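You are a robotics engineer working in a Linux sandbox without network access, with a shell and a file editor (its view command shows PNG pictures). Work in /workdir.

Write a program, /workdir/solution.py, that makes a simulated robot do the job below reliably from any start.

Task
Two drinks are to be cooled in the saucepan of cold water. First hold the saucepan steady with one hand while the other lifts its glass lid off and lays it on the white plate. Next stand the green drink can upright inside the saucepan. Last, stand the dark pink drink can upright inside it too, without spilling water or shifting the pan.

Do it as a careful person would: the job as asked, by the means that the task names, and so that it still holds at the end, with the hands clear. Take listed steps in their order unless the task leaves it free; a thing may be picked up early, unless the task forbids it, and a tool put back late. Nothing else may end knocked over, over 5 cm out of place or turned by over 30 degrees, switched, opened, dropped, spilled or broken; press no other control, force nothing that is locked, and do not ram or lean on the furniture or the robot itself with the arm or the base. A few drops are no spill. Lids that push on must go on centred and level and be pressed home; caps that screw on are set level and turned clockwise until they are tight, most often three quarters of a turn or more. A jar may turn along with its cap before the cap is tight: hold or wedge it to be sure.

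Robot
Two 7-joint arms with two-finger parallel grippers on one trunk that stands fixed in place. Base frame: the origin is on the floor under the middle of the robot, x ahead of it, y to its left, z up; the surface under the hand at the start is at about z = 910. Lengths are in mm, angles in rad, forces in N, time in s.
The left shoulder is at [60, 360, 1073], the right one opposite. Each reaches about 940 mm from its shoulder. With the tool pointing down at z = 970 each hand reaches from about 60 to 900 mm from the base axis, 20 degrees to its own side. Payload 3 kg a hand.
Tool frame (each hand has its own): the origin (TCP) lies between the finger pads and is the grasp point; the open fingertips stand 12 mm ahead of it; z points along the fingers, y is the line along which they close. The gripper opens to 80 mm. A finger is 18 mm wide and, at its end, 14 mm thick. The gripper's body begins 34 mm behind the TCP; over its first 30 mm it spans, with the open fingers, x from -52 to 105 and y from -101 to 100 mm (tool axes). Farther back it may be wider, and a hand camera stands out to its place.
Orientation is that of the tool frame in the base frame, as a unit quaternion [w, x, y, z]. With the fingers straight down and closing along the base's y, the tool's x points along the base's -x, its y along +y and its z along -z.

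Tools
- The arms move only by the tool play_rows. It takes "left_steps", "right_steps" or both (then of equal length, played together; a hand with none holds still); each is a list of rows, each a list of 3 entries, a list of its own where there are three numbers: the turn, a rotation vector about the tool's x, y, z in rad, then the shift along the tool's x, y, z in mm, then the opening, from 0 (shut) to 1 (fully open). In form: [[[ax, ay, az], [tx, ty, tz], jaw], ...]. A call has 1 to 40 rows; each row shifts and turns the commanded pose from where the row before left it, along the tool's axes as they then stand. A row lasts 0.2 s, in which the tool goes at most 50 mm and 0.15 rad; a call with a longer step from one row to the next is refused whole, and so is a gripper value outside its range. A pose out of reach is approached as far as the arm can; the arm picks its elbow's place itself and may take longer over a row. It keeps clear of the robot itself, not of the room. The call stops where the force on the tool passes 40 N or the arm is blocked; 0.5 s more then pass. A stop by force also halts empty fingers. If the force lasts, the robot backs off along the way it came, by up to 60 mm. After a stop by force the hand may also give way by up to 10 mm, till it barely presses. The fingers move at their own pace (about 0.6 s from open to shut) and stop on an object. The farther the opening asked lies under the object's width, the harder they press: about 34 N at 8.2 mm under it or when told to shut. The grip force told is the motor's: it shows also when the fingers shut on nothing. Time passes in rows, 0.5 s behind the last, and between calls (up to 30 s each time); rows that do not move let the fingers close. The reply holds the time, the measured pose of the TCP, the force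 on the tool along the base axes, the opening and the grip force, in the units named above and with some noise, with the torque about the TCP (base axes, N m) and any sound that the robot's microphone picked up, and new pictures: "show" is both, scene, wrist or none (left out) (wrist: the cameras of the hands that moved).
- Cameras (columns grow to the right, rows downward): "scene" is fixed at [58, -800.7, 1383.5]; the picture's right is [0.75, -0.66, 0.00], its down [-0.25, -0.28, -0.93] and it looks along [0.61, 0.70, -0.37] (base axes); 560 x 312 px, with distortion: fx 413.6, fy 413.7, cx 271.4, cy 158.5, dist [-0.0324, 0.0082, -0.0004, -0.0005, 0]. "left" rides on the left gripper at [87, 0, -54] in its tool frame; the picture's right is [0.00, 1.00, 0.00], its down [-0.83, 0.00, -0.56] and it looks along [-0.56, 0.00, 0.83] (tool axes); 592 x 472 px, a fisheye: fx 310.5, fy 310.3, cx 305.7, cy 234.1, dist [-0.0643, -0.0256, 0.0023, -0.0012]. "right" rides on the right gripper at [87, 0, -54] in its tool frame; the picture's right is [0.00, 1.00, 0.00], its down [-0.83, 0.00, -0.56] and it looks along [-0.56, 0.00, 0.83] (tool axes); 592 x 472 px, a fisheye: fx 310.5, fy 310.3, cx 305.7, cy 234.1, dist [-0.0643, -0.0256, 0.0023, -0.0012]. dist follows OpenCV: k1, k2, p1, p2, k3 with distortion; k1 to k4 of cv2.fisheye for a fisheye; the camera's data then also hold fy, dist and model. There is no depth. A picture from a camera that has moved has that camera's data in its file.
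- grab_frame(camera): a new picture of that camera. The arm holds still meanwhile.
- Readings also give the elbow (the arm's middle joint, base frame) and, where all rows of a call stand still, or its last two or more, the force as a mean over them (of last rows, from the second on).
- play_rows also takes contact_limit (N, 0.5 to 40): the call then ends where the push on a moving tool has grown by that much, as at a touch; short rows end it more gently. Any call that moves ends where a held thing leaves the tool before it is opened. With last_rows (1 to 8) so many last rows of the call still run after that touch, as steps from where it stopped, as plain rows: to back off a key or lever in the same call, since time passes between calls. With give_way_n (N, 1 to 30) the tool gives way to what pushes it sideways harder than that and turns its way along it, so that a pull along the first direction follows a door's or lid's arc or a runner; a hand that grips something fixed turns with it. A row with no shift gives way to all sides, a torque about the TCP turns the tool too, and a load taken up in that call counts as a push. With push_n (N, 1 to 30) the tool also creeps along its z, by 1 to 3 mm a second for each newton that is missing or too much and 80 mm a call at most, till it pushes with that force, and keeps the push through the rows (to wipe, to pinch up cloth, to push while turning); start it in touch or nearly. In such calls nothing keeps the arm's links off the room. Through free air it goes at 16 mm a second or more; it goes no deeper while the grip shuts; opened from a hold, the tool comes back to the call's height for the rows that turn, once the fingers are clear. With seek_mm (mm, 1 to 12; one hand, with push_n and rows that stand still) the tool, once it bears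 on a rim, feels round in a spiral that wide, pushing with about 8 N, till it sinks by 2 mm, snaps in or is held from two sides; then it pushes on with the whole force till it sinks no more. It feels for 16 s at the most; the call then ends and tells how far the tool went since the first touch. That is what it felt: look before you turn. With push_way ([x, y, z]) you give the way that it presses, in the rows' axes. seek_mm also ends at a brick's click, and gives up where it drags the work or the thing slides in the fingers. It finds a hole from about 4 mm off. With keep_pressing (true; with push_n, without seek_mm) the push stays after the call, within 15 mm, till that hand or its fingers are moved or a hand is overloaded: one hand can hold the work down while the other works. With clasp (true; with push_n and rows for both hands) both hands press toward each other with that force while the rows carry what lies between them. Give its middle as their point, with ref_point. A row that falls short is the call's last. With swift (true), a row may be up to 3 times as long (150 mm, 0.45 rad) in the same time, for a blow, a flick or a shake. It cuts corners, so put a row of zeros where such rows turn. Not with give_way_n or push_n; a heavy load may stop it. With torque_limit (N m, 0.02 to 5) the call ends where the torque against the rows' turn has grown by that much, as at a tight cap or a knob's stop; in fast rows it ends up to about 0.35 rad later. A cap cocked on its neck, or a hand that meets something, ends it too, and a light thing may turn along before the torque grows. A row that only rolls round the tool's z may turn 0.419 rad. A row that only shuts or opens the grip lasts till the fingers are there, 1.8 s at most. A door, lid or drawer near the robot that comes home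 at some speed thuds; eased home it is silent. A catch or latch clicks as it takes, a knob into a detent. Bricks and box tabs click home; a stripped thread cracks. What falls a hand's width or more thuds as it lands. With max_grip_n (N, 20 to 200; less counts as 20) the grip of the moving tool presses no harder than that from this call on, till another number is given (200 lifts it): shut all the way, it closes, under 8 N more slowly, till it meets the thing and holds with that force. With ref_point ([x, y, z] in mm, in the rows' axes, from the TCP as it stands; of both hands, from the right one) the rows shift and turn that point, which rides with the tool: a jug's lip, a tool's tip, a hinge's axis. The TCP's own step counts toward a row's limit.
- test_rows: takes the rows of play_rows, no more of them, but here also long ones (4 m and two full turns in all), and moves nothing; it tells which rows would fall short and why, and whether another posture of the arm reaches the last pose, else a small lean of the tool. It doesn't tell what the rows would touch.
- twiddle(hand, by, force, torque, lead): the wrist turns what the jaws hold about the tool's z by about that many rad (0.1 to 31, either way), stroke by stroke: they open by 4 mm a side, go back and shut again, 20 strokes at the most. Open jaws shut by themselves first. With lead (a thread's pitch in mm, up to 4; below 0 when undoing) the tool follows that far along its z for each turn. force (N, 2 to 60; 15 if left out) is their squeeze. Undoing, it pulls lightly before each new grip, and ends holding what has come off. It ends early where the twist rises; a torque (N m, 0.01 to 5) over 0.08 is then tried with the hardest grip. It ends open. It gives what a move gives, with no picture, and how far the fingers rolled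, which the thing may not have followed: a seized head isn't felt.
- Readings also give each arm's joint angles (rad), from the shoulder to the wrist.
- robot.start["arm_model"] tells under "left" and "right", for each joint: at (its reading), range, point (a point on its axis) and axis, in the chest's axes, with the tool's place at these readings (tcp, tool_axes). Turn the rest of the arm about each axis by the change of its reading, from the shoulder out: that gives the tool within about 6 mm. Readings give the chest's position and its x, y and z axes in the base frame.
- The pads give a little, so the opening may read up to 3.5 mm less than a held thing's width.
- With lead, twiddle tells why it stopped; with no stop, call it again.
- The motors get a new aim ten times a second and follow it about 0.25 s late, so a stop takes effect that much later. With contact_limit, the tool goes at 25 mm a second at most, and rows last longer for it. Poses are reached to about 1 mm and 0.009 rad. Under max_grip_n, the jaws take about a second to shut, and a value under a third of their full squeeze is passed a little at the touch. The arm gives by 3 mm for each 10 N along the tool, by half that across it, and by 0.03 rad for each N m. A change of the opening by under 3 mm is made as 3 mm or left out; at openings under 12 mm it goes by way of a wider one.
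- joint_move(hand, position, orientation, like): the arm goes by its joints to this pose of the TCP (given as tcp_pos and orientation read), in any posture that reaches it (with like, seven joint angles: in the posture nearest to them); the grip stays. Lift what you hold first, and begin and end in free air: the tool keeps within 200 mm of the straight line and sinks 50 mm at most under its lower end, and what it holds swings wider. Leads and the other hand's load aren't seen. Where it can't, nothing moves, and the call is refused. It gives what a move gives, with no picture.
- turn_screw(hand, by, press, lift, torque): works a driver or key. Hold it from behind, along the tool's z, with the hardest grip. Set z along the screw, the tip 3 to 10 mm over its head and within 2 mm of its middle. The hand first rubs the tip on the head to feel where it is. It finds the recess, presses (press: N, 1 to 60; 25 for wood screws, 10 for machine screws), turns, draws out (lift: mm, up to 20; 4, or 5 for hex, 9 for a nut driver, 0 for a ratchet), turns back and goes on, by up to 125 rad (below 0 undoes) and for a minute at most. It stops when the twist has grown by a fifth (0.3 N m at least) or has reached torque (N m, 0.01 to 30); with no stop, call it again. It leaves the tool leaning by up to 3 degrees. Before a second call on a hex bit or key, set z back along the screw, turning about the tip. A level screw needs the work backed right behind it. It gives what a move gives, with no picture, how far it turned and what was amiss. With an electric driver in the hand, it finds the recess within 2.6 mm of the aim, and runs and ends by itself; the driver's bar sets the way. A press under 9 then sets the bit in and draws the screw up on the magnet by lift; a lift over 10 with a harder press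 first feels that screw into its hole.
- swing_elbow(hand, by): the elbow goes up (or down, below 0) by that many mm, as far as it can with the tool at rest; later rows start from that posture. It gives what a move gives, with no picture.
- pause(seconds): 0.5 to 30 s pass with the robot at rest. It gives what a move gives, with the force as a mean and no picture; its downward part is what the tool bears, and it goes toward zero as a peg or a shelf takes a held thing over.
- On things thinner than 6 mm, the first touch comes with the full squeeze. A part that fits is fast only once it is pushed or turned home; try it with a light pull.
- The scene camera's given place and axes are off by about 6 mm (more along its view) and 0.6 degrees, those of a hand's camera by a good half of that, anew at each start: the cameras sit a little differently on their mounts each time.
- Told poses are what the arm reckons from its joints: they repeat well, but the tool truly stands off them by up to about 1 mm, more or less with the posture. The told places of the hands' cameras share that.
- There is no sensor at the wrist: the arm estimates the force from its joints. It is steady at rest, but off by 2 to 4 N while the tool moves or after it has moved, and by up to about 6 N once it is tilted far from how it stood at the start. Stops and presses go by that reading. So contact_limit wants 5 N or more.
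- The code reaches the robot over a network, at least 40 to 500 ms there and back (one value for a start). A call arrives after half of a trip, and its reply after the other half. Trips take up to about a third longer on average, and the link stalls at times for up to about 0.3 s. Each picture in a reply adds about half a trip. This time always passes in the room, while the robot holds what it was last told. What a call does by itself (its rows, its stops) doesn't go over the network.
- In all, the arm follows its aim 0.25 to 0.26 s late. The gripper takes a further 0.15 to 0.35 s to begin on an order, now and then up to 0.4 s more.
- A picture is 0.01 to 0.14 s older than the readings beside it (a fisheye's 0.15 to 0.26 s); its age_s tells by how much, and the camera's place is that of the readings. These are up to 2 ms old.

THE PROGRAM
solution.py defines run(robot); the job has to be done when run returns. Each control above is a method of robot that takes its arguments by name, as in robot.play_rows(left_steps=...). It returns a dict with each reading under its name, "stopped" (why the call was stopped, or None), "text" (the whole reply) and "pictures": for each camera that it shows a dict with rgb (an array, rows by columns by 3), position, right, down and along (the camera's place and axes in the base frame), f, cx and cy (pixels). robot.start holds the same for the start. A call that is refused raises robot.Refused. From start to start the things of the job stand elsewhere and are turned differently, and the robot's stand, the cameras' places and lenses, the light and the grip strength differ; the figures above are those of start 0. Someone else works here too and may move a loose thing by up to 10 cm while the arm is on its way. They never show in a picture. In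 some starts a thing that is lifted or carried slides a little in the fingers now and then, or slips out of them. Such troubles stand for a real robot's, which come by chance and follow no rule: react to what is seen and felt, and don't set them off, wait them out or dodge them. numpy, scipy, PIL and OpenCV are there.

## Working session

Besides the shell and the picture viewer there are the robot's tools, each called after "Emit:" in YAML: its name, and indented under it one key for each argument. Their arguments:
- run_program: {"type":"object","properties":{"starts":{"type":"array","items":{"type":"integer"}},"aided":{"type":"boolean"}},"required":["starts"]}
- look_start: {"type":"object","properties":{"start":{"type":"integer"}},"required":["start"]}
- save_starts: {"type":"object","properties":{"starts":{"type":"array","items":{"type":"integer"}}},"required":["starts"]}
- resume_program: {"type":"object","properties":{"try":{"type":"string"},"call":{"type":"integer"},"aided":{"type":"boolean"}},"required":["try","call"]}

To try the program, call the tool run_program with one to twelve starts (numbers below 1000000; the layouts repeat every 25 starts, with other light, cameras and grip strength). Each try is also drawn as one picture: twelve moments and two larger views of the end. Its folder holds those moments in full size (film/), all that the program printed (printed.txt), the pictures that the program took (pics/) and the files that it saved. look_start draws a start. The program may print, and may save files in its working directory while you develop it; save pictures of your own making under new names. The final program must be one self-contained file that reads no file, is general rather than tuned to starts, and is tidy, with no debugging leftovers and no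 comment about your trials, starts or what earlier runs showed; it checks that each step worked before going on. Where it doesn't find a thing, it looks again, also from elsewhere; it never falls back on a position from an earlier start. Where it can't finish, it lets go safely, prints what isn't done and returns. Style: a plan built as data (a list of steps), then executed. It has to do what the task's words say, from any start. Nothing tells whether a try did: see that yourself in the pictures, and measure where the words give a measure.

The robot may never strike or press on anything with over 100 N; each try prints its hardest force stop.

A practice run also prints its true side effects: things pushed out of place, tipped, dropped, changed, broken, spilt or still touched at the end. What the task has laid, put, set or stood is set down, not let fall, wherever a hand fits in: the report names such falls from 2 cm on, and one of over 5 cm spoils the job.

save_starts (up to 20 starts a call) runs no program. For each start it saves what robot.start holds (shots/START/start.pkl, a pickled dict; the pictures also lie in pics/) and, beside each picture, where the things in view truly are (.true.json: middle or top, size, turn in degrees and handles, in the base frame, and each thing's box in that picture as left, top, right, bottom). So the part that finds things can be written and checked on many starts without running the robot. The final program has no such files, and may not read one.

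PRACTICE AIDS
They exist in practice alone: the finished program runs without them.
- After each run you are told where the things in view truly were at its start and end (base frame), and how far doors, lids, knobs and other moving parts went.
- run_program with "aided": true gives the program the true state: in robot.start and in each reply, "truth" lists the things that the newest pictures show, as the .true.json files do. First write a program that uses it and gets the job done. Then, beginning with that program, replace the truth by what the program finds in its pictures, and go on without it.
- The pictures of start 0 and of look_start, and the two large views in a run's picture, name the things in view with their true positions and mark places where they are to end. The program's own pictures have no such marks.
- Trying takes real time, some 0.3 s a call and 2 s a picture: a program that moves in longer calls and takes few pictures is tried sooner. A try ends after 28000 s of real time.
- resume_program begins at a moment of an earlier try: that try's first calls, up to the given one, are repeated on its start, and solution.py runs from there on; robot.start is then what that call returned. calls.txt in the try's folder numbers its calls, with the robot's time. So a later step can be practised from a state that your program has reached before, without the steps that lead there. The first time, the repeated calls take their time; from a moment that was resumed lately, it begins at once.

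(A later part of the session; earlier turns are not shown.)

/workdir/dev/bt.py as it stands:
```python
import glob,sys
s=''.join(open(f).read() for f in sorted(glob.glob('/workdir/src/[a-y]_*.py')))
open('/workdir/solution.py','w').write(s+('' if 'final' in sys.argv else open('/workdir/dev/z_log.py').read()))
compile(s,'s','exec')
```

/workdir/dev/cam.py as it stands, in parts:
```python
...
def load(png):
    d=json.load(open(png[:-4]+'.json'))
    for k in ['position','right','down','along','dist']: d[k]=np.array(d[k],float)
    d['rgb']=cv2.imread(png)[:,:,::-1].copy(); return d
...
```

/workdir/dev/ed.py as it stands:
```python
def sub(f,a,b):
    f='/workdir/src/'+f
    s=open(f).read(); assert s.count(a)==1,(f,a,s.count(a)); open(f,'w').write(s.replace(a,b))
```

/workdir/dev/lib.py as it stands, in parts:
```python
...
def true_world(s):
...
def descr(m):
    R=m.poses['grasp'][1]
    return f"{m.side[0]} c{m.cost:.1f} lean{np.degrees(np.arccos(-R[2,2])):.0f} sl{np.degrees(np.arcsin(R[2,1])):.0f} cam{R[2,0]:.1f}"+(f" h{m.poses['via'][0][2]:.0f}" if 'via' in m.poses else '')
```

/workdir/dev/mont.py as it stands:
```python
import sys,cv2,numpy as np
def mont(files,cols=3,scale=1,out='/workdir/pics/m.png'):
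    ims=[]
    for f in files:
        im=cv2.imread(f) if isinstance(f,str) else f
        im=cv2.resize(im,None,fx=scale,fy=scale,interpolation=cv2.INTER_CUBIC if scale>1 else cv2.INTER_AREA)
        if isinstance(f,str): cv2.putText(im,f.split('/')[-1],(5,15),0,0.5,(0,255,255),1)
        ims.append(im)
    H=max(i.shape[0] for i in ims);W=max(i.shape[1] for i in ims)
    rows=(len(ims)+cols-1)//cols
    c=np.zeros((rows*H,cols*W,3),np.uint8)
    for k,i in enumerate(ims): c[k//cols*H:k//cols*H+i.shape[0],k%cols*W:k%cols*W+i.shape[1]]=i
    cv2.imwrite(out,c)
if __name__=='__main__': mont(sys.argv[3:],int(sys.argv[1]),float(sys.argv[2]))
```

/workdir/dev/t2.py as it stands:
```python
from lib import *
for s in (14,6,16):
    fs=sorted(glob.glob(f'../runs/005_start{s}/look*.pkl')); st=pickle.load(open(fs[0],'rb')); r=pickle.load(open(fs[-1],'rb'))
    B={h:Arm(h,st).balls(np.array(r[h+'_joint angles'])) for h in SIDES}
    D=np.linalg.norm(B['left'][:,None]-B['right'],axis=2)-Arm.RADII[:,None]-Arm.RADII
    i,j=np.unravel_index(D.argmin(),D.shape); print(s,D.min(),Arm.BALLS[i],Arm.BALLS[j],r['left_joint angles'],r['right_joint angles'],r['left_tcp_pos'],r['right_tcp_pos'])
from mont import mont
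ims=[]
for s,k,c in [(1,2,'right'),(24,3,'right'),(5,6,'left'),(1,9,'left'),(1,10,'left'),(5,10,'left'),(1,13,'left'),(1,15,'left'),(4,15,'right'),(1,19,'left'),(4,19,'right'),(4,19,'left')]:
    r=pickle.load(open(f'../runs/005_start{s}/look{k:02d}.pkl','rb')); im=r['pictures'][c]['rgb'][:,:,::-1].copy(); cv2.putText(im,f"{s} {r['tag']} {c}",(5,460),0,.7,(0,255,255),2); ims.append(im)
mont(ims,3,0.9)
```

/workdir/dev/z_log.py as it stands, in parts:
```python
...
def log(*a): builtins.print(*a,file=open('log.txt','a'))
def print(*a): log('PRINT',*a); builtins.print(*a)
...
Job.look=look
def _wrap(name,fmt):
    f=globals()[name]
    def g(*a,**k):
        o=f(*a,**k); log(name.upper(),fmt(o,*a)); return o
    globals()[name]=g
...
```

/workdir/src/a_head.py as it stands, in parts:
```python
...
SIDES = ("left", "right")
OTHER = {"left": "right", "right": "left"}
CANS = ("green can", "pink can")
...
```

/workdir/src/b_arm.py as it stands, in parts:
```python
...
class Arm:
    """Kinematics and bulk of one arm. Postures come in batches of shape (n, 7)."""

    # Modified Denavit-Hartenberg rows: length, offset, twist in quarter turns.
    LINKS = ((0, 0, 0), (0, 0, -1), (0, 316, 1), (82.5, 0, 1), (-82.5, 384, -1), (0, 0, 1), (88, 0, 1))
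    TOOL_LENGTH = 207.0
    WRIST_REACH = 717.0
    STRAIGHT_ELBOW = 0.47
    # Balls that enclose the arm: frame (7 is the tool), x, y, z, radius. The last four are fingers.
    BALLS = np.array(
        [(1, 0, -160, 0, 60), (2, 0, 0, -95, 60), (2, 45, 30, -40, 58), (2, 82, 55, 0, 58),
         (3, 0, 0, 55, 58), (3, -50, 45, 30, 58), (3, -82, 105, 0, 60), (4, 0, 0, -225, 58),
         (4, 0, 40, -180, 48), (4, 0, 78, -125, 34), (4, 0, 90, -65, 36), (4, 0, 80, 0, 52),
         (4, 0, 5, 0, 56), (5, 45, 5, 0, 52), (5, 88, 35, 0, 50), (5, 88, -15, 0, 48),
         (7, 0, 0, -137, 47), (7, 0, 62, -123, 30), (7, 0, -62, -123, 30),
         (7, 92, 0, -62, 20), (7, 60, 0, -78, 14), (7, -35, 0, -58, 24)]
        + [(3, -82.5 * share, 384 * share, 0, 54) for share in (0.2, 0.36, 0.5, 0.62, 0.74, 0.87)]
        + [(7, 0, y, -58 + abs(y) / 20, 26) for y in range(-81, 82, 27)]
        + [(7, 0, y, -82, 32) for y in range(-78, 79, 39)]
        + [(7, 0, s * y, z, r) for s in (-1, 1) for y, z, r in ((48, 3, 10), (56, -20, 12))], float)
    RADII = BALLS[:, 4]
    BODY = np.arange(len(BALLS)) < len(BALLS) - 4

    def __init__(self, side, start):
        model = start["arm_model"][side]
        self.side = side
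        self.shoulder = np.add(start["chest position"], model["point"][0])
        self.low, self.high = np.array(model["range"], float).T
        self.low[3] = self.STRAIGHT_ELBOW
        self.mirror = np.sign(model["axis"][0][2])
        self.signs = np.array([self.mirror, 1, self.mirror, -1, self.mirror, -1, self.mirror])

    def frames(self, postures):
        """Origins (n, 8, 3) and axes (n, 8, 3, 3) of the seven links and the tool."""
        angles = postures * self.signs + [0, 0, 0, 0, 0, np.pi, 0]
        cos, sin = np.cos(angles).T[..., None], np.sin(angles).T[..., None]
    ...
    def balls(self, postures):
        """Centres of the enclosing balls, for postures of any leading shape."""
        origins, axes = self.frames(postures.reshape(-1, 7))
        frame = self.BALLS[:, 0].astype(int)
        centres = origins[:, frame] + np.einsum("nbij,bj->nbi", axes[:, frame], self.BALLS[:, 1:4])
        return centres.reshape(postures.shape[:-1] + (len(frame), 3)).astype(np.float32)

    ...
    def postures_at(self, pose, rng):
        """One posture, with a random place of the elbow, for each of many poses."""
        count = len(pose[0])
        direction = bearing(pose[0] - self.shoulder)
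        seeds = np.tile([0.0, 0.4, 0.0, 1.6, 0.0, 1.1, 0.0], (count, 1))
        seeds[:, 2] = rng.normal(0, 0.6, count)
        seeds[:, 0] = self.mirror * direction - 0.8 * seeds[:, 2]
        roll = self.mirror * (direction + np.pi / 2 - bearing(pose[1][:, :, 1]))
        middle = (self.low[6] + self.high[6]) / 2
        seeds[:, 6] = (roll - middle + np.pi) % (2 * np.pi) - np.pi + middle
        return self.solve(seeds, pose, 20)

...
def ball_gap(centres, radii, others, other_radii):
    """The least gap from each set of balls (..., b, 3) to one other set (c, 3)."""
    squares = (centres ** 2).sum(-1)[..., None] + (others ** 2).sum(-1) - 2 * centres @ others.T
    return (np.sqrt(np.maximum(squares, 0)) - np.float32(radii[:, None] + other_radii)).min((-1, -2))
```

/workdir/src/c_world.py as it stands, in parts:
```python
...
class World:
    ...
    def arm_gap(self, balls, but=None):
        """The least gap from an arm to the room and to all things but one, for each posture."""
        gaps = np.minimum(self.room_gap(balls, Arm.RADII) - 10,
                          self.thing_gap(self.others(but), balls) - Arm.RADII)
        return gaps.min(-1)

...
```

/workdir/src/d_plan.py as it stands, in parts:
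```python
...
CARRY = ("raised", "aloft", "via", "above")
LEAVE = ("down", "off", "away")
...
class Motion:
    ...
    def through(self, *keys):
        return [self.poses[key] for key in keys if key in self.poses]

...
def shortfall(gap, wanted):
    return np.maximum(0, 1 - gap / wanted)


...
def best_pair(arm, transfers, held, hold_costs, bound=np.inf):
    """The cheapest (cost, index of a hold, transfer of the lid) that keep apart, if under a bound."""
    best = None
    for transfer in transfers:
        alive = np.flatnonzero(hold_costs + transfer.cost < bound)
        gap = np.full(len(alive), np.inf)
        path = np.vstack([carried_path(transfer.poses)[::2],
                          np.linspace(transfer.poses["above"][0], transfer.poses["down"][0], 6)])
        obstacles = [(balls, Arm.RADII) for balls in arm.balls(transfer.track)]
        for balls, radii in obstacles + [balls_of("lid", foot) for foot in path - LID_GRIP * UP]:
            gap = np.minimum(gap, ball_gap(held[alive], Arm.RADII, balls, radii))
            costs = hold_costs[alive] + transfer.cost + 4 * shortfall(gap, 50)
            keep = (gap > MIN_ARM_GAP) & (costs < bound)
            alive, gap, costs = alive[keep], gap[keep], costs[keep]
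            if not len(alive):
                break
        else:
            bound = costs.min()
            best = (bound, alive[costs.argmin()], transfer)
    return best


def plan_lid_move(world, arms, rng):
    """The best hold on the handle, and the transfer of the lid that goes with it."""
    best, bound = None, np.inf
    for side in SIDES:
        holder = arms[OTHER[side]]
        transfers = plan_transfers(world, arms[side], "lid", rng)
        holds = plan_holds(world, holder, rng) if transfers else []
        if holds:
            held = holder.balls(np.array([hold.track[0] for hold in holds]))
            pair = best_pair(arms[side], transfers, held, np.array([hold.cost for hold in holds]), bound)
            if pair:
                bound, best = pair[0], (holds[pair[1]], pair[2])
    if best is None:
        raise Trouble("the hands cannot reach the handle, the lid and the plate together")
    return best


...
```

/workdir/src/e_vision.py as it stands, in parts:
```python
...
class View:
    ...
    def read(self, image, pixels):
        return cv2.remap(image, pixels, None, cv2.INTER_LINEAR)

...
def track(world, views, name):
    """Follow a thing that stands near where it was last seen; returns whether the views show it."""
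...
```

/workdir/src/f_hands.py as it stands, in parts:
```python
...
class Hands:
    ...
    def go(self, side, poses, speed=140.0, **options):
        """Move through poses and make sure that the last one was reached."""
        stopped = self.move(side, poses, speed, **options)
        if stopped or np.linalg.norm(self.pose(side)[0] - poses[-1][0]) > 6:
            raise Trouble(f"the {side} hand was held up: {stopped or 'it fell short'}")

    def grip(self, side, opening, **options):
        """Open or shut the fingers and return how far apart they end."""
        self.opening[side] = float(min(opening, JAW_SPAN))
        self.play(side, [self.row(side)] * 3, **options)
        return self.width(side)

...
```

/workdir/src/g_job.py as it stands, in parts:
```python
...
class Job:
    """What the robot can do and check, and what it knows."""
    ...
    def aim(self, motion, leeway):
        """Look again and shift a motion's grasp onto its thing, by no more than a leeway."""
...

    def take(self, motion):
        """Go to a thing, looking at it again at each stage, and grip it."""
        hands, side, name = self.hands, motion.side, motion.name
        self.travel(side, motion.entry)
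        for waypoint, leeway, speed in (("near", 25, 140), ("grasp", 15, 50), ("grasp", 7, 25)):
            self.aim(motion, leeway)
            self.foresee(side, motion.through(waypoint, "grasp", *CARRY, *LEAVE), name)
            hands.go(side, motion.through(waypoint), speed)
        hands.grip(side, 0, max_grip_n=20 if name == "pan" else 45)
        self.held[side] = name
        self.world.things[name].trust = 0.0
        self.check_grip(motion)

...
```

```bash
cd /workdir && cat > /tmp/e1.py <<'EOF'
import sys; sys.path.insert(0,'dev')
from ed import sub
sub('b_arm.py','''        + [(3, -82.5 * share, 384 * share, 0, 54) for share in (0.2, 0.36, 0.5, 0.62, 0.74, 0.87)]
''','')
EOF
python3 /tmp/e1.py; cat > /tmp/t.py <<'EOF'
import sys,re; sys.path.insert(0,'dev')
exec(open('dev/lib.py').read())
np.set_printoptions(precision=1)
R=Arm.RADII
M=Arm.BALLS.copy()
for b in M:
    if b[0]<7: b[3 if b[0]%2 else 2]*=-1
for ml,mr in ((0,0),(1,0),(0,1),(1,1)):
  bad=[];ok=[];txt=[]
  for f in glob.glob('runs/009_*/exp.pkl'):
    out,st=pickle.load(open(f,'rb')); A={h:Arm(h,st) for h in SIDES}
    if ml: A['left'].BALLS=M
    if mr: A['right'].BALLS=M
    for side,ql,qr,short,qp,stp,keys in out:
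        q={'left':ql,'right':qr}
        B,C=A[side].balls(q[side]),A[OTHER[side]].balls(q[OTHER[side]])
        G=np.linalg.norm(B[:,None]-C,axis=-1)-R[:,None]-R
        (bad if keys else ok).append(int(G.min()))
        idx=np.dstack(np.unravel_index(np.argsort(G.ravel())[:3],G.shape))[0]
        if keys: txt.append(f"{side[0]} {int(short)} {[(int(i),int(k),int(G[i,k])) for i,k in idx]}")
  print(ml,mr,sorted(bad),sorted(ok)[:12],A['left'].mirror)
  if (ml,mr)==(1,0): print('\n'.join(txt))
EOF
python3 /tmp/t.py; rm -f pics/m.png; python3 dev/mont.py 2 1 runs/008_start14/film/02_52s.png runs/008_start14/film/10_337s.png
```

```text
0 0 [18, 20, 22, 22, 23, 24, 28, 32, 34, 35, 37, 39, 49, 56, 57, 61, 67, 67, 70, 74, 74, 74, 78, 79, 79] [11, 11, 11, 11, 11, 12, 12, 12, 12, 12, 12, 12] -1.0
1 0 [-9, -5, -5, -3, -2, 0, 0, 0, 0, 0, 0, 1, 1, 2, 3, 4, 4, 4, 6, 7, 7, 7, 7, 7, 10] [-2, 0, 2, 2, 3, 3, 3, 4, 4, 4, 5, 6] -1.0
r 34 [(18, 11, 10), (29, 11, 10), (11, 11, 20)]
l 67 [(11, 18, 6), (11, 29, 22), (11, 16, 25)]
r 56 [(15, 10, 0), (14, 10, 1), (15, 9, 8)]
r 56 [(15, 10, -5), (14, 10, 7), (15, 9, 9)]
l 81 [(11, 28, 0), (11, 33, 15), (11, 27, 23)]
r 7 [(28, 11, 3), (37, 11, 7), (27, 11, 10)]
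l 47 [(11, 17, -9), (10, 17, -2), (10, 15, 0)]
r 7 [(15, 9, -5), (15, 10, 1), (14, 9, 5)]
r 9 [(19, 10, 7), (18, 8, 10), (29, 8, 12)]
r 21 [(29, 11, -2), (29, 10, 3), (22, 11, 6)]
l 10 [(11, 21, 1), (29, 34, 22), (11, 32, 24)]
l 29 [(11, 21, 4), (11, 16, 16), (11, 31, 23)]
r 5 [(36, 11, 4), (37, 11, 8), (28, 11, 9)]
r 82 [(22, 10, 4), (34, 11, 5), (35, 11, 9)]
r 65 [(22, 11, 7), (22, 10, 7), (35, 11, 11)]
r 65 [(21, 11, 0), (21, 10, 29), (31, 11, 29)]
r 121 [(21, 11, 2), (30, 11, 24), (31, 11, 26)]
r 133 [(33, 11, 1), (33, 10, 6), (28, 11, 9)]
r 16 [(14, 11, 0), (15, 11, 2), (21, 17, 24)]
r 29 [(14, 11, 0), (15, 11, 3), (16, 11, 30)]
l 31 [(11, 33, -3), (11, 28, 0), (10, 33, 20)]
r 66 [(34, 11, 7), (34, 10, 16), (35, 11, 22)]
r 66 [(34, 11, 7), (34, 10, 17), (35, 11, 21)]
r 62 [(33, 11, 0), (33, 10, 11), (17, 10, 12)]
r 31 [(29, 11, 7), (18, 11, 13), (22, 11, 25)]
0 1 [18, 20, 22, 22, 23, 24, 28, 32, 34, 35, 37, 39, 49, 51, 56, 61, 67, 67, 70, 74, 74, 74, 78, 79, 79] [-4, 11, 11, 11, 11, 12, 12, 12, 12, 12, 12, 12] -1.0
1 1 [-23, -16, -9, -5, -3, -2, 0, 0, 0, 0, 0, 1, 1, 2, 3, 4, 4, 4, 6, 7, 7, 7, 7, 7, 10] [-4, -2, 0, 2, 2, 3, 3, 3, 4, 4, 5, 6] -1.0
```

View /workdir/pics/m.png

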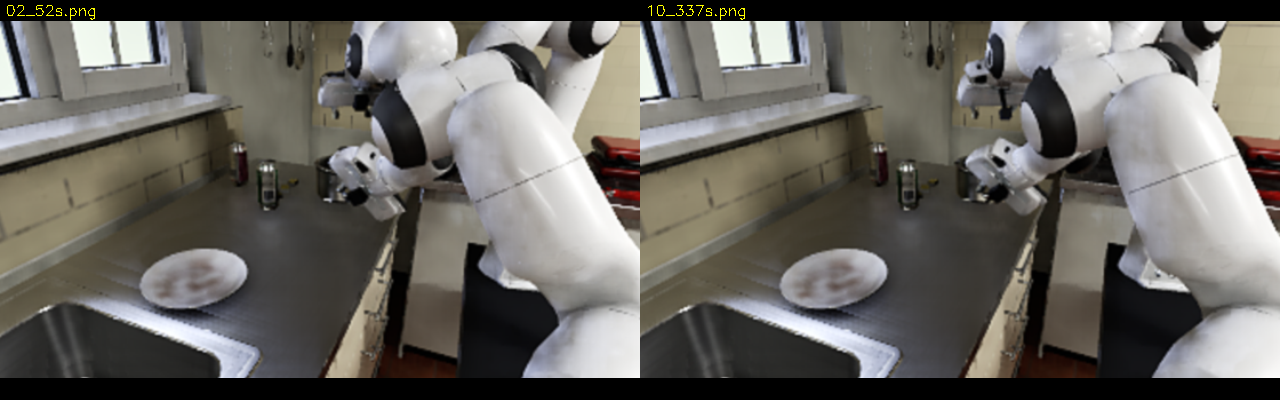

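```bash
cd /workdir && cat > /tmp/e1.py <<'EOF'
import sys; sys.path.insert(0,'dev')
from ed import sub
sub('b_arm.py','''    # Balls that enclose the arm: frame''','''    # Balls that enclose the right arm: frame''')
sub('b_arm.py','''self.mirror, -1, self.mirror])
''','''self.mirror, -1, self.mirror])
        self.ball_frames, self.ball_places = self.BALLS[:, 0].astype(int), self.BALLS[:, 1:4].copy()
        for frame, place in zip(self.ball_frames, self.ball_places):
            place[2 if frame in (1, 3, 5) else 1] *= self.mirror
''')
sub('b_arm.py','''        frame = self.BALLS[:, 0].astype(int)
        centres = origins[:, frame] + np.einsum("nbij,bj->nbi", axes[:, frame], self.BALLS[:, 1:4])
        return centres.reshape(postures.shape[:-1] + (len(frame), 3)).astype(np.float32)''','''        centres = origins[:, self.ball_frames] + np.einsum("nbij,bj->nbi", axes[:, self.ball_frames], self.ball_places)
        return centres.reshape(postures.shape[:-1] + self.ball_places.shape).astype(np.float32)''')
sub('b_arm.py','''np.sign(model["axis"][0][2])
''','''np.sign(model["axis"][0][2])  # the left arm is the mirror image of the right one
''')
EOF
python3 /tmp/e1.py; cat > /tmp/t3.py <<'EOF'
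import sys,re; sys.path.insert(0,'dev')
exec(open('dev/lib.py').read())
for s in map(int,sys.argv[1:]):
  for seed in range(2):
    st,w=true_world(s); arms={h:Arm(h,st) for h in SIDES}; rng=np.random.default_rng(seed); t=time.time()
    try: h,tr=plan_lid_move(w,arms,rng)
    except Trouble: print(s,'none'); continue
    a=arms[tr.side]
    g=ball_gap(a.balls(tr.track),Arm.RADII,arms[h.side].balls(h.track[0]),Arm.RADII)
    print(s,descr(h),h.track[0].round(1),'|',descr(tr),'gap %.0f'%g.min(),g.argmin(),'world %.0f %.0f'%(w.arm_gap(arms[h.side].balls(h.track),but='pan').min(),w.arm_gap(a.balls(tr.track),but='lid').min()),'room %.2f'%np.minimum(tr.track-a.low,a.high-tr.track).min(),'%.0fs'%(time.time()-t))
EOF
export OMP_NUM_THREADS=1; (python3 /tmp/t3.py 6 14 24 12 16 > /tmp/a.txt & python3 /tmp/t2.py 14 24 > /tmp/b.txt; wait; cat /tmp/a.txt /tmp/b.txt)
```

```text
6 r c3.9 lean44 sl-30 cam0.5 [ 1.2 -0.4 -0.5  2.7 -1.3  0.9 -0.3] | l c2.8 lean36 sl0 cam-0.6 h1224 gap 45 0 world 42 16 room 0.48 15s
6 r c3.4 lean30 sl28 cam-0.2 [-0.2 -0.5  1.   2.8  0.7  0.2  1.2] | l c1.4 lean30 sl0 cam-0.5 h1074 gap 18 17 world 42 25 room 0.31 15s
14 r c6.1 lean60 sl57 cam-0.2 [-0.9 -0.8  1.7  2.8  0.5 -0.3  2. ] | l c1.6 lean25 sl0 cam-0.4 h1224 gap 36 0 world 8 25 room 0.32 13s
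14 r c6.1 lean60 sl54 cam-0.3 [-0.8 -1.   1.7  2.8  0.6 -0.1  2. ] | l c1.5 lean27 sl0 cam-0.5 h1224 gap 31 0 world 9 25 room 0.44 13s
24 r c5.0 lean53 sl52 cam-0.1 [-0.7 -0.6  1.5  2.8  0.3 -0.3  2. ] | l c1.4 lean24 sl0 cam-0.4 h1224 gap 31 0 world 21 25 room 0.45 2s
24 r c4.6 lean60 sl-58 cam0.2 [ 0.8 -0.2 -0.1  2.6 -1.7  0.8  0.5] | l c1.3 lean27 sl0 cam-0.5 h1164 gap 30 0 world 10 25 room 0.32 2s
12 r c3.5 lean32 sl-32 cam0.0 [ 0.4  0.9  0.2  1.   0.3  0.9 -2.8] | l c0.6 lean27 sl0 cam-0.5 h1074 gap 22 15 world 7 25 room 0.58 7s
12 r c3.4 lean49 sl-48 cam0.1 [ 0.1  0.9  0.6  1.3  0.4  0.5 -2.9] | l c0.5 lean22 sl0 cam-0.4 h1074 gap 20 15 world 15 25 room 0.49 7s
16 l c3.0 lean42 sl40 cam-0.2 [-0.  -0.6  1.4  2.5 -0.1  1.   0.5] | r c0.5 lean3 sl0 cam-0.1 h1074 gap 57 20 world 34 25 room 0.42 6s
16 l c3.3 lean39 sl31 cam-0.4 [ 0.1 -0.8  1.3  2.7  0.2  0.7  0.4] | r c0.5 lean0 sl0 cam0.0 h1074 gap 71 18 world 40 25 room 0.45 8s
14 left 819 3736
 best at ends 58.99421691894531 19
  51 r c5.4 lean64 sl-56 cam0.3 z[ 0.83 -0.34 -0.45] reach224 q[-0.74 -1.13  1.61  2.72  0.27  0.11 -0.75] | l c2.0 lean25 sl0 cam0.4 h1224
  38 r c5.6 lean59 sl-55 cam0.3 z[ 0.84 -0.18 -0.52] reach222 q[-0.76 -0.93  1.47  2.79 -0.15 -0.11 -0.55] | l c2.1 lean26 sl0 cam-0.4 h1224
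  38 r c6.3 lean61 sl58 cam-0.2 z[ 0.87 -0.09 -0.49] reach203 q[-0.88 -0.77  1.69  2.82  0.51 -0.37  2.  ] | l c2.5 lean24 sl0 cam-0.4 h1224
  36 r c5.1 lean61 sl55 cam-0.3 z[ 0.83 -0.26 -0.49] reach200 q[-0.96  1.44  1.73  2.73 -2.35  1.97 -3.17] | l c2.1 lean26 sl0 cam-0.4 h1224
  35 r c6.2 lean57 sl-54 cam0.2 z[ 0.83 -0.1  -0.55] reach213 q[-0.81 -0.87  1.42  2.81 -0.33 -0.24 -0.5 ] | l c2.1 lean26 sl0 cam-0.4 h1224
  34 r c6.0 lean62 sl57 cam-0.3 z[ 0.84 -0.27 -0.46] reach218 q[-0.76 -0.85  1.35  2.66 -1.09  0.11 -2.89] | l c2.0 lean32 sl0 cam-0.5 h1164
  33 r c6.0 lean59 sl-58 cam0.1 z[ 0.86  0.03 -0.51] reach222 q[-0.9  -0.98  1.41  2.81 -0.57 -0.49 -0.23] | l c2.1 lean26 sl0 cam-0.4 h1224
  32 r c5.5 lean56 sl53 cam-0.2 z[ 0.82 -0.09 -0.56] reach213 q[-0.73 -1.6   1.66  2.63  1.84  0.59  1.1 ] | l c2.1 lean26 sl0 cam-0.4 h1224
24 left 614 3803
 best at ends 71.74565124511719 95
  63 r c4.9 lean64 sl-56 cam0.3 z[ 0.8  -0.41 -0.45] reach224 q[-0.71 -1.16  1.6   2.64  0.17  0.3  -0.6 ] | l c1.9 lean24 sl0 cam0.4 h1224
  62 r c6.5 lean63 sl61 cam-0.2 z[ 0.88 -0.18 -0.45] reach220 q[-0.74 -1.03  1.44  2.74 -0.57 -0.09 -3.17] | l c1.3 lean23 sl0 cam-0.4 h1224
  56 r c4.6 lean44 sl0 cam-0.7 z[ 0.17 -0.67 -0.72] reach224 q[-1.06 -1.65  1.41  2.08  0.82  1.53  1.27] | l c1.8 lean26 sl0 cam-0.4 h1224
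  53 r c4.8 lean42 sl8 cam-0.6 z[ 0.26 -0.61 -0.75] reach216 q[-1.   -1.65  1.42  2.19  0.9   1.4   1.33] | l c3.4 lean38 sl0 cam-0.6 h1224
  52 r c6.4 lean60 sl59 cam-0.1 z[ 0.87 -0.07 -0.5 ] reach198 q[-0.84 -0.76  1.7   2.8   0.59 -0.34  2.  ] | l c2.7 lean19 sl0 cam0.3 h1224
  51 r c5.1 lean40 sl-23 cam-0.5 z[-0.18 -0.62 -0.76] reach219 q[ 1.83  1.65 -1.8   1.85  0.85  1.93  0.97] | l c1.8 lean26 sl0 cam-0.4 h1224
  51 r c5.0 lean43 sl18 cam-0.6 z[ 0.39 -0.56 -0.73] reach222 q[-0.91 -1.63  1.45  2.28  0.93  1.25  1.46] | l c3.0 lean37 sl0 cam-0.6 h1224
  51 r c5.4 lean44 sl27 cam-0.5 z[ 0.5  -0.48 -0.72] reach220 q[-0.84 -1.65  1.48  2.38  1.04  1.11  1.5 ] | l c3.4 lean38 sl0 cam-0.6 h1224
```

```bash
cd /workdir && cat > /tmp/e1.py <<'EOF'
import sys; sys.path.insert(0,'dev')
from ed import sub
sub('b_arm.py','rng.normal(0, 0.6, count)','rng.normal(0, 0.85, count)')
sub('d_plan.py','4 * shortfall(gap, 50)','10 * shortfall(gap, 55) ** 2')
sub('d_plan.py','''    for side in SIDES:
        holder = arms[OTHER[side]]
''','''    for draw, side in enumerate(SIDES * 4):
        if draw >= len(SIDES) and bound < 3.5:
            break
        holder = arms[OTHER[side]]
''')
sub('d_plan.py','''    """The best hold on the handle, and the transfer of the lid that goes with it."""''','''    """The best hold on the handle and transfer of the lid; more are drawn where room is tight."""''')
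s=open('src/g_job.py').read()
a=s.index('        for waypoint, leeway, speed in'); b=s.index('        hands.grip(side, 0,')
s=s[:a]+'''        self.close_in(motion, "near", leeway=25, speed=140)
        self.close_in(motion, "grasp", leeway=15, speed=25, contact_limit=9)
        if name in CANS:
            self.close_in(motion, "grasp", leeway=7, speed=25)
'''+s[b:]
a=s.index('    def take(')
s=s[:a]+'''    def close_in(self, motion, waypoint, leeway, **options):
        self.aim(motion, leeway)
        self.foresee(motion.side, motion.through(waypoint, "grasp", *CARRY, *LEAVE), motion.name)
        self.hands.go(motion.side, motion.through(waypoint), **options)

'''+s[a:]
open('src/g_job.py','w').write(s)
s=open('dev/z_log.py').read()
s=s.replace('def _wrap(','''_fs=Job.foresee
def foresee(self,*a):
    try: _fs(self,*a)
    except Trouble as e:
        L=e.__traceback__.tb_next.tb_frame.f_locals; log('FORESEE',L['reached'],L['gaps'].min(),L['gaps'].argmin(),len(L['gaps']),'world',self.world.arm_gap(L['balls'],but=L['name']).min()); raise
Job.foresee=foresee
def _wrap(''',1)
open('dev/z_log.py','w').write(s)
EOF
python3 /tmp/e1.py; python3 dev/bt.py; export OMP_NUM_THREADS=1; (python3 /tmp/t3.py 6 14 20 > /tmp/a.txt & python3 /tmp/t3.py 24 12 16 > /tmp/b.txt; wait; cat /tmp/a.txt /tmp/b.txt)
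```

```text
6 r c3.8 lean44 sl-30 cam0.5 [ 1.5 -0.4 -0.7  2.7 -1.4  1.  -0.2] | l c2.8 lean36 sl0 cam-0.6 h1224 gap 43 0 world 42 16 room 0.49 50s
6 r c5.6 lean53 sl-44 cam0.4 [ 0.2 -0.4  0.4  2.8 -1.5  0.5  0.1] | l c1.6 lean30 sl0 cam-0.5 h1224 gap 42 0 world 28 25 room 0.42 56s
14 r c6.4 lean62 sl59 cam-0.2 [-0.8 -0.9  1.7  2.8  0.6 -0.3  2. ] | l c1.9 lean24 sl0 cam-0.4 h1224 gap 43 0 world 7 25 room 0.28 51s
14 r c5.9 lean59 sl-55 cam0.2 [-0.8 -0.9  1.4  2.8 -0.5 -0.2 -0.3] | l c1.4 lean27 sl0 cam-0.4 h1224 gap 31 1 world 13 25 room 0.46 52s
20 r c3.5 lean53 sl-53 cam0.1 [ 0.3  1.3  0.7  0.8 -0.1  0.5 -2.4] | l c0.4 lean0 sl0 cam0.0 h1074 gap 54 9 world 16 25 room 0.42 7s
20 r c3.2 lean52 sl-52 cam0.1 [ 0.2  1.3  0.8  0.8 -0.2  0.5 -2.4] | l c0.4 lean0 sl0 cam0.0 h1074 gap 53 0 world 17 25 room 0.43 7s
24 r c4.4 lean51 sl-48 cam0.3 [-0.7 -0.7  1.3  2.7 -0.6  0.1 -0.3] | l c2.5 lean28 sl0 cam-0.5 h1224 gap 43 0 world 26 25 room 0.22 7s
24 r c5.3 lean60 sl-57 cam0.2 [-0.7 -1.   1.7  2.7  0.6 -0.  -1. ] | l c1.2 lean32 sl0 cam-0.5 h1119 gap 47 0 world 11 24 room 0.57 8s
12 r c3.7 lean51 sl-49 cam0.2 [-0.1  1.   0.9  1.3 -0.1  0.4 -2.7] | l c0.5 lean20 sl0 cam-0.3 h1074 gap 27 10 world 10 25 room 0.52 33s
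12 r c4.0 lean49 sl-48 cam0.1 [ 0.7  0.9 -0.3  1.2  1.3  0.8 -3.3] | l c0.5 lean23 sl0 cam-0.4 h1074 gap 28 15 world 7 25 room 0.48 35s
16 l c2.4 lean40 sl40 cam0.0 [-0.3 -0.5  1.5  2.3 -0.1  1.2  0.6] | r c0.6 lean0 sl0 cam0.0 h1074 gap 44 27 world 32 25 room 0.46 19s
16 l c3.0 lean35 sl28 cam-0.3 [ 0.1 -0.7  1.2  2.7  0.1  0.7  0.4] | r c0.5 lean0 sl0 cam0.0 h1074 gap 57 27 world 43 25 room 0.45 24s
```

Emit:
run_program:
  starts: [14,24,12,16,4,8,15,31]
  aided: true

```text
start 14: the program ran to its end; ended at 226 s after 80 calls; force stops 0; side effects: none; picture: runs/010_start14/film.png
truly, at the start (base frame, mm): saucepan middle [530.0, -257.0, 959.0], turned 109.0 degrees; saucepan lid middle [557.0, -336.0, 1025.0], turned 109.0 degrees; greasy plate middle [673.0, 235.0, 920.0], turned -114.0 degrees; drink can middle [718.0, -147.0, 977.0], turned 89.0 degrees; saucepan top [557.0, -336.0, 915.0], turned 109.0 degrees; drink can middle [891.0, -271.0, 977.0], turned 44.0 degrees; dishwasher tablet middle [730.0, -341.0, 917.0], turned 90.0 degrees; dishwasher tablet middle [730.0, -281.0, 917.0], turned 115.0 degrees
truly, at the end (base frame, mm): saucepan middle [530.0, -257.0, 959.0], turned 111.0 degrees; saucepan lid middle [667.0, 233.0, 952.0], turned 79.0 degrees; greasy plate middle [673.0, 235.0, 920.0], turned -114.0 degrees; drink can middle [539.0, -302.0, 982.0], turned 87.0 degrees; drink can middle [577.0, -367.0, 982.0], turned 134.0 degrees; dishwasher tablet middle [730.0, -341.0, 917.0], turned 90.0 degrees; tap spout middle [842.0, 604.0, 1182.0], turned to 0.0 degrees (shut 0.0, open 60.0); dishwasher tablet middle [730.0, -281.0, 917.0], turned 115.0 degrees; dishwasher tablet middle [730.0, -221.0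, 917.0], turned 140.0 degrees
truly, parts that move: top kitchen sink unit drawer slides from 0 (shut) to 475 (open) mm: 0 at the start, 0 to 0 on the way, 0 at the end; second kitchen sink unit drawer slides from 0 (shut) to 475 (open) mm: 0 at the start, 0 to 0 on the way, 0 at the end; tap spout turns from 0 (shut) to 60 (open) degrees: 0 at the start, 0 to 0 on the way, 0 at the end; tap lever turns from 0 (shut) to 40 (open) degrees: -0 at the start, -0 to -0 on the way, -0 at the end
Done: the lid lies on the plate and both cans stand in the pan.

start 24: the program ran to its end; ended at 256 s after 92 calls; force stops 0; side effects: none; picture: runs/010_start24/film.png
truly, at the start (base frame, mm): saucepan middle [509.0, -235.0, 959.0], turned 104.0 degrees; saucepan lid middle [530.0, -316.0, 1025.0], turned 104.0 degrees; greasy plate middle [786.0, 288.0, 920.0], turned -152.0 degrees; drink can middle [820.0, 100.0, 977.0], turned 90.0 degrees; drink can middle [908.0, 97.0, 977.0], turned -142.0 degrees; dishwasher tablet middle [780.0, -291.0, 917.0], turned 90.0 degrees; dishwasher tablet middle [780.0, -231.0, 917.0], turned 115.0 degrees; dishwasher tablet middle [780.0, -171.0, 917.0], turned 140.0 degrees
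truly, at the end (base frame, mm): saucepan middle [509.0, -235.0, 959.0], turned 104.0 degrees; saucepan lid middle [787.0, 287.0, 952.0], turned -149.0 degrees; greasy plate middle [786.0, 288.0, 920.0], turned -152.0 degrees; drink can middle [551.0, -347.0, 982.0], turned 30.0 degrees; saucepan top [530.0, -316.0, 915.0], turned 104.0 degrees; drink can middle [512.0, -284.0, 982.0], turned 172.0 degrees; tap spout middle [892.0, 654.0, 1182.0], turned to 0.0 degrees (shut 0.0, open 60.0)
truly, parts that move: top kitchen sink unit drawer slides from 0 (shut) to 475 (open) mm: 0 at the start, 0 to 0 on the way, 0 at the end; second kitchen sink unit drawer slides from 0 (shut) to 475 (open) mm: 0 at the start, 0 to 0 on the way, 0 at the end; tap lever turns from 0 (shut) to 40 (open) degrees: -0 at the start, -0 to -0 on the way, -0 at the end; tap spout turns from 0 (shut) to 60 (open) degrees: 0 at the start, 0 to 0 on the way, 0 at the end
Done: the lid lies on the plate and both cans stand in the pan.

start 12: the program ran to its end; ended at 221 s after 85 calls; force stops 0; side effects: none; picture: runs/010_start12/film.png
truly, at the start (base frame, mm): saucepan middle [659.0, 111.0, 959.0], turned -1.0 degrees; saucepan lid middle [576.0, 113.0, 1025.0], turned -1.0 degrees; greasy plate middle [584.0, 344.0, 920.0], turned -103.0 degrees; drink can middle [875.0, 260.0, 977.0], turned -64.0 degrees; saucepan top [576.0, 113.0, 915.0], turned -1.0 degrees; drink can middle [892.0, 62.0, 977.0], turned 98.0 degrees; dishwasher tablet middle [780.0, -121.0, 917.0], turned 140.0 degrees; dishwasher tablet middle [780.0, -181.0, 917.0], turned 115.0 degrees; dishwasher tablet middle [780.0, -241.0, 917.0], turned 90.0 degrees
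truly, at the end (base frame, mm): saucepan middle [660.0, 111.0, 959.0], turned -2.0 degrees; saucepan lid middle [584.0, 344.0, 952.0], turned 26.0 degrees; greasy plate middle [584.0, 344.0, 920.0], turned -103.0 degrees; drink can middle [614.0, 113.0, 982.0], turned -42.0 degrees; saucepan top [577.0, 114.0, 915.0], turned -2.0 degrees; drink can middle [541.0, 114.0, 982.0], turned 54.0 degrees; dishwasher tablet middle [780.0, -121.0, 917.0], turned 140.0 degrees; dishwasher tablet middle [780.0, -181.0, 917.0], turned 115.0 degrees
truly, parts that move: top kitchen sink unit drawer slides from 0 (shut) to 475 (open) mm: 0 at the start, 0 to 0 on the way, 0 at the end; second kitchen sink unit drawer slides from 0 (shut) to 475 (open) mm: 0 at the start, 0 to 0 on the way, 0 at the end; tap spout turns from 0 (shut) to 60 (open) degrees: 0 at the start, 0 to 0 on the way, 0 at the end; tap lever turns from 0 (shut) to 40 (open) degrees: -0 at the start, -0 to -0 on the way, -0 at the end
Done: the lid lies on the plate and both cans stand in the pan.

start 16: the program ran to its end; ended at 228 s after 96 calls; force stops 0; side effects: none; picture: runs/010_start16/film.png
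truly, at the start (base frame, mm): saucepan middle [341.0, -106.0, 959.0], turned 141.0 degrees; saucepan lid middle [405.0, -159.0, 1025.0], turned 141.0 degrees; greasy plate middle [327.0, 238.0, 920.0], turned -77.0 degrees; drink can middle [752.0, -90.0, 977.0], turned -95.0 degrees; drink can middle [617.0, 85.0, 977.0], turned -8.0 degrees; dishwasher tablet middle [580.0, -291.0, 917.0], turned 90.0 degrees; dishwasher tablet middle [580.0, -231.0, 917.0], turned 115.0 degrees; dishwasher tablet middle [580.0, -171.0, 917.0], turned 140.0 degrees
truly, at the end (base frame, mm): saucepan middle [342.0, -104.0, 959.0], turned 140.0 degrees; saucepan lid middle [327.0, 239.0, 952.0], turned 156.0 degrees; greasy plate middle [327.0, 238.0, 920.0], turned -77.0 degrees; drink can middle [425.0, -123.0, 982.0], turned -178.0 degrees; drink can middle [388.0, -189.0, 982.0], turned 5.0 degrees
truly, parts that move: top kitchen sink unit drawer slides from 0 (shut) to 475 (open) mm: 0 at the start, 0 to 0 on the way, 0 at the end; second kitchen sink unit drawer slides from 0 (shut) to 475 (open) mm: 0 at the start, 0 to 0 on the way, 0 at the end
Trying to stand the pink can in the pan: the pink can has slid in the fingers.
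Done: the lid lies on the plate and both cans stand in the pan.

start 4: the program ran to its end; ended at 228 s after 87 calls; force stops 0; side effects: none; picture: runs/010_start4/film.png
truly, at the start (base frame, mm): saucepan middle [518.0, -342.0, 959.0], turned -90.0 degrees; saucepan lid middle [519.0, -259.0, 1025.0], turned -90.0 degrees; greasy plate middle [499.0, 18.0, 920.0], turned -108.0 degrees; drink can middle [926.0, -21.0, 977.0], turned 176.0 degrees; saucepan top [519.0, -259.0, 915.0], turned -90.0 degrees; drink can middle [784.0, 7.0, 977.0], turned 113.0 degrees
truly, at the end (base frame, mm): saucepan middle [518.0, -343.0, 959.0], turned -90.0 degrees; saucepan lid middle [500.0, 18.0, 952.0], turned -62.0 degrees; greasy plate middle [499.0, 18.0, 920.0], turned -108.0 degrees; drink can middle [499.0, -291.0, 982.0], turned -126.0 degrees; drink can middle [537.0, -228.0, 982.0], turned 25.0 degrees; dishwasher tablet middle [730.0, -291.0, 917.0], turned 90.0 degrees; dishwasher tablet middle [730.0, -231.0, 917.0], turned 115.0 degrees
truly, parts that move: top kitchen sink unit drawer slides from 0 (shut) to 475 (open) mm: 0 at the start, 0 to 0 on the way, 0 at the end; second kitchen sink unit drawer slides from 0 (shut) to 475 (open) mm: 0 at the start, 0 to 0 on the way, 0 at the end
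Trying to stand the green can in the pan: the way planned for the right arm is not free.
Done: the lid lies on the plate and both cans stand in the pan.

start 8: the program ran to its end; ended at 222 s after 86 calls; force stops 0; side effects: none; picture: runs/010_start8/film.png
truly, at the start (base frame, mm): saucepan middle [485.0, -147.0, 959.0], turned 18.0 degrees; saucepan lid middle [406.0, -172.0, 1025.0], turned 18.0 degrees; greasy plate middle [686.0, 278.0, 920.0], turned -93.0 degrees; drink can middle [841.0, 233.0, 977.0], turned -95.0 degrees; saucepan top [406.0, -172.0, 915.0], turned 18.0 degrees; drink can middle [910.0, -168.0, 977.0], turned -35.0 degrees; dishwasher tablet middle [730.0, -231.0, 917.0], turned 115.0 degrees; dishwasher tablet middle [730.0, -291.0, 917.0], turned 90.0 degrees; dishwasher tablet middle [730.0, -171.0, 917.0], turned 140.0 degrees
truly, at the end (base frame, mm): saucepan middle [485.0, -146.0, 959.0], turned 18.0 degrees; saucepan lid middle [688.0, 279.0, 952.0], turned 33.0 degrees; greasy plate middle [686.0, 278.0, 920.0], turned -94.0 degrees; drink can middle [388.0, -140.0, 982.0], turned -135.0 degrees; drink can middle [423.0, -205.0, 982.0], turned 52.0 degrees; tap spout middle [842.0, 654.0, 1182.0], turned to 0.0 degrees (shut 0.0, open 60.0); dishwasher tablet middle [730.0, -231.0, 917.0], turned 115.0 degrees; dishwasher tablet middle [730.0, -171.0, 917.0], turned 140.0 degrees; dishwasher tablet middle [730.0, -291.0, 917.0], turned 90.0 degrees; tap lever middle [920.0, 594.0, 982.0], turned to -0.0 degrees (shut 0.0, open 40.0)
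truly, parts that move: top kitchen sink unit drawer slides from 0 (shut) to 475 (open) mm: 0 at the start, 0 to 0 on the way, 0 at the end; second kitchen sink unit drawer slides from 0 (shut) to 475 (open) mm: 0 at the start, 0 to 0 on the way, 0 at the end; tap lever turns from 0 (shut) to 40 (open) degrees: -0 at the start, -0 to -0 on the way, -0 at the end; tap spout turns from 0 (shut) to 60 (open) degrees: 0 at the start, 0 to 0 on the way, 0 at the end
Done: the lid lies on the plate and both cans stand in the pan.

start 15: the program ran to its end; ended at 178 s after 79 calls; force stops 0; side effects: none; picture: runs/010_start15/film.png
truly, at the start (base frame, mm): saucepan middle [356.0, -175.0, 959.0], turned -176.0 degrees; saucepan lid middle [439.0, -170.0, 1025.0], turned -176.0 degrees; greasy plate middle [777.0, 237.0, 920.0], turned 152.0 degrees; drink can middle [901.0, 7.0, 977.0], turned -178.0 degrees; saucepan top [439.0, -170.0, 915.0], turned -176.0 degrees; drink can middle [882.0, -259.0, 977.0], turned 130.0 degrees; dishwasher tablet middle [730.0, -291.0, 917.0], turned 90.0 degrees; dishwasher tablet middle [730.0, -231.0, 917.0], turned 115.0 degrees; dishwasher tablet middle [730.0, -171.0, 917.0], turned 140.0 degrees
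truly, at the end (base frame, mm): saucepan middle [356.0, -175.0, 959.0], turned -177.0 degrees; saucepan lid middle [777.0, 235.0, 952.0], turned -78.0 degrees; greasy plate middle [777.0, 237.0, 920.0], turned 152.0 degrees; drink can middle [422.0, -140.0, 982.0], turned 128.0 degrees; drink can middle [455.0, -202.0, 982.0], turned -111.0 degrees; tap spout middle [842.0, 654.0, 1182.0], turned to 0.0 degrees (shut 0.0, open 60.0); dishwasher tablet middle [730.0, -171.0, 917.0], turned 140.0 degrees; dishwasher tablet middle [730.0, -231.0, 917.0], turned 115.0 degrees; dishwasher tablet middle [730.0, -291.0, 917.0], turned 90.0 degrees
truly, parts that move: top kitchen sink unit drawer slides from 0 (shut) to 475 (open) mm: 0 at the start, 0 to 0 on the way, 0 at the end; second kitchen sink unit drawer slides from 0 (shut) to 475 (open) mm: 0 at the start, 0 to 0 on the way, 0 at the end; tap spout turns from 0 (shut) to 60 (open) degrees: 0 at the start, 0 to 0 on the way, 0 at the end
Done: the lid lies on the plate and both cans stand in the pan.

start 31: the program ran to its end; ended at 219 s after 79 calls; force stops 0; side effects: none; picture: runs/010_start31/film.png
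truly, at the start (base frame, mm): saucepan middle [501.0, -257.0, 959.0], turned 121.0 degrees; saucepan lid middle [544.0, -328.0, 1025.0], turned 121.0 degrees; greasy plate middle [626.0, 278.0, 920.0], turned -41.0 degrees; drink can middle [847.0, 58.0, 977.0], turned -49.0 degrees; drink can middle [772.0, -100.0, 977.0], turned 1.0 degrees; dishwasher tablet middle [730.0, -291.0, 917.0], turned 90.0 degrees; dishwasher tablet middle [730.0, -231.0, 917.0], turned 115.0 degrees; dishwasher tablet middle [730.0, -171.0, 917.0], turned 140.0 degrees
truly, at the end (base frame, mm): saucepan middle [502.0, -255.0, 959.0], turned 122.0 degrees; saucepan lid middle [626.0, 277.0, 952.0], turned -115.0 degrees; greasy plate middle [626.0, 278.0, 920.0], turned -41.0 degrees; drink can middle [545.0, -364.0, 982.0], turned 13.0 degrees; drink can middle [547.0, -289.0, 982.0], turned -53.0 degrees
truly, parts that move: top kitchen sink unit drawer slides from 0 (shut) to 475 (open) mm: 0 at the start, 0 to 0 on the way, 0 at the end; second kitchen sink unit drawer slides from 0 (shut) to 475 (open) mm: 0 at the start, 0 to 0 on the way, 0 at the end; tap spout turns from 0 (shut) to 60 (open) degrees: 0 at the start, 0 to 0 on the way, 0 at the end; tap lever turns from 0 (shut) to 40 (open) degrees: -0 at the start, -0 to -0 on the way, -0 at the end
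Done: the lid lies on the plate and both cans stand in the pan.
```

```bash
cd /workdir && cat > dev/ck.sh <<'EOF'
for d in runs/$1_*; do echo "== $d $(grep SLIDE $d/log.txt | awk '{printf "%s ",$2}') | maxdq $(grep -o 'dq [0-9.]*' $d/log.txt | sort -k2 -n | tail -1) | maxerr $(grep -oE '\)(MOVED)?e[0-9]+' $d/log.txt | sed 's/.*e//' | sort -n | tail -1)"; grep -E "BAD|REFUSED|MOVED|FORESEE|reach|CRASH|False" $d/log.txt | cut -c1-200 | head -${2:-4};  grep STOP $d/log.txt | grep -v lower | cut -c1-170; done
EOF
sh dev/ck.sh 010; grep -A14 "PLAN_CAN_MOVE.*pink" runs/010_start16/log.txt | head -18 | cut -c1-170; grep -h " lower " runs/010_start{4,8}/log.txt | cut -c1-140
```

```text
== runs/010_start12 0.0 0 0.0 -0.5 -1.5 0  | maxdq dq 0.13 | maxerr 7
== runs/010_start14 0.0 -0.5 0.5 0.0 -0.5 0.0  | maxdq dq 0.16 | maxerr 10
== runs/010_start15 0.0 0 0.5 0.0 0.0 0.0  | maxdq dq 0.07 | maxerr 5
== runs/010_start16 -0.5 0.0 0.0 0.5 21.5 0.0 0.5  | maxdq dq 0.04 | maxerr 9
== runs/010_start24 0.0 0 0 0 0.0 0.0  | maxdq dq 0.09 | maxerr 14
SEEK ('pink can', False, None)
SEEK ('pink can', False, None)
== runs/010_start31 -0.5 0 0.0 0.5 -0.5 0.0  | maxdq dq 0.21 | maxerr 11
== runs/010_start4 0.0 0.0 -0.5 -0.5 0.5 0.0  | maxdq dq 0.28 | maxerr 8
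FORESEE [ True] -5.769265754744758 20 55 world -5.769265754744758
== runs/010_start8 -0.5 0 0.0 0.0 0.0 0.0  | maxdq dq 0.23 | maxerr 6
PLAN_CAN_MOVE right pink can c2.6 lean9 sl0 cam-0.2
  144.8 travel l [268.6, 147.1, 1339.3] F [0.6, -0.4, 0.0] w 80.0 0.1 dq 0.03   
  146.9 travel r [603.6, 75.0, 1165.1] F [-0.4, -0.9, -0.1] w 80.0 0.1 dq 0.03   
LOOK 17 aim  LID(326,240)e2 PLA(327,239)e1 GRE(425,-124)e1 PIN(617,85)e0 PAN(407,-157,140d)e1
  149.4 close_in r [608.9, 78.0, 1086.1] F [1.2, -1.9, 0.3] w 80.0 0.0    
LOOK 18 aim  LID(326,240)e2 PLA(327,239)e1 GRE(425,-124)e1 PIN(617,85)e1 PAN(407,-157,140d)e1
  154.8 close_in r [616.4, 85.0, 1017.9] F [0.1, -1.1, 1.1] w 80.0 0.1    
LOOK 19 aim  LID(326,240)e2 PLA(327,239)e1 GRE(425,-124)e1 PIN(617,85)e0 PAN(407,-157,140d)e1
  156.9 close_in r [617.4, 85.0, 1016.4] F [0.9, -1.0, 1.9] w 80.0 0.1    
  159.0 grip r [617.3, 85.2, 1016.5] F [0.7, -0.7, 1.8] w 57.8 21.4    
  162.2 carry r [616.8, 83.9, 1045.3] F [-0.7, -0.4, -3.3] w 57.3 20.7    
SLIDE_BETWEEN 21.5
  165.5 lower r [616.5, 84.3, 1037.7] F [1.0, -0.3, -0.8] w 57.3 20.8  STOP stopped in row 10 (right hand): the forc  
PRINT Trying to stand the pink can in the pan: the pink can has slid in the fingers.
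  166.7 grip l [268.5, 147.0, 1339.9] F [0.6, 0.8, 1.1] w 80.0 0.0    
--
PLAN_CAN_MOVE right pink can c2.4 lean4 sl0 cam-0.1
  175.4 travel l [261.7, 162.7, 1263.8] F [-0.2, 0.0, 1.5] w 80.0 0.1 dq 0.00   
  64.1 lower l [499.9, 17.9, 981.8] F [-0.3, -0.6, -3.5] w 40.6 20.9    
  67.5 lower l [499.8, 17.3, 969.5] F [-0.3, 0.4, -4.5] w 40.6 21.0  STOP stopped in row 13 (left hand): the force  
  151.3 lower r [497.5, -292.7, 1041.0] F [1.1, 2.5, -1.6] w 57.8 20.9    
  154.9 lower r [497.9, -293.1, 1026.1] F [1.9, 1.2, -1.7] w 57.8 20.8  STOP stopped in row 14 (right hand): the forc  
  212.0 lower l [536.5, -226.5, 1039.6] F [0.5, -0.4, -3.9] w 57.9 20.6    
  215.7 lower l [536.1, -227.0, 1025.9] F [0.0, -1.1, -4.0] w 57.9 20.6  STOP stopped in row 14 (left hand): the force  
  74.7 lower l [686.9, 280.7, 982.0] F [-0.1, 0.1, -3.4] w 40.3 20.5    
  78.0 lower l [687.2, 280.1, 971.1] F [-0.8, -0.7, -3.2] w 40.3 21.1  STOP stopped in row 12 (left hand): the force  
  142.0 lower l [387.9, -139.1, 1041.8] F [-2.7, -0.1, -4.3] w 57.7 21.0    
  145.7 lower l [387.6, -139.1, 1027.0] F [-0.6, -1.6, -4.5] w 57.7 20.8  STOP stopped in row 14 (left hand): the force  
  196.9 lower r [425.3, -209.0, 1041.1] F [0.0, 0.0, -1.2] w 57.4 20.6    
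  200.3 lower r [424.5, -208.8, 1026.7] F [-1.2, -1.5, -1.4] w 57.4 20.8  STOP stopped in row 13 (right hand): the forc  
```

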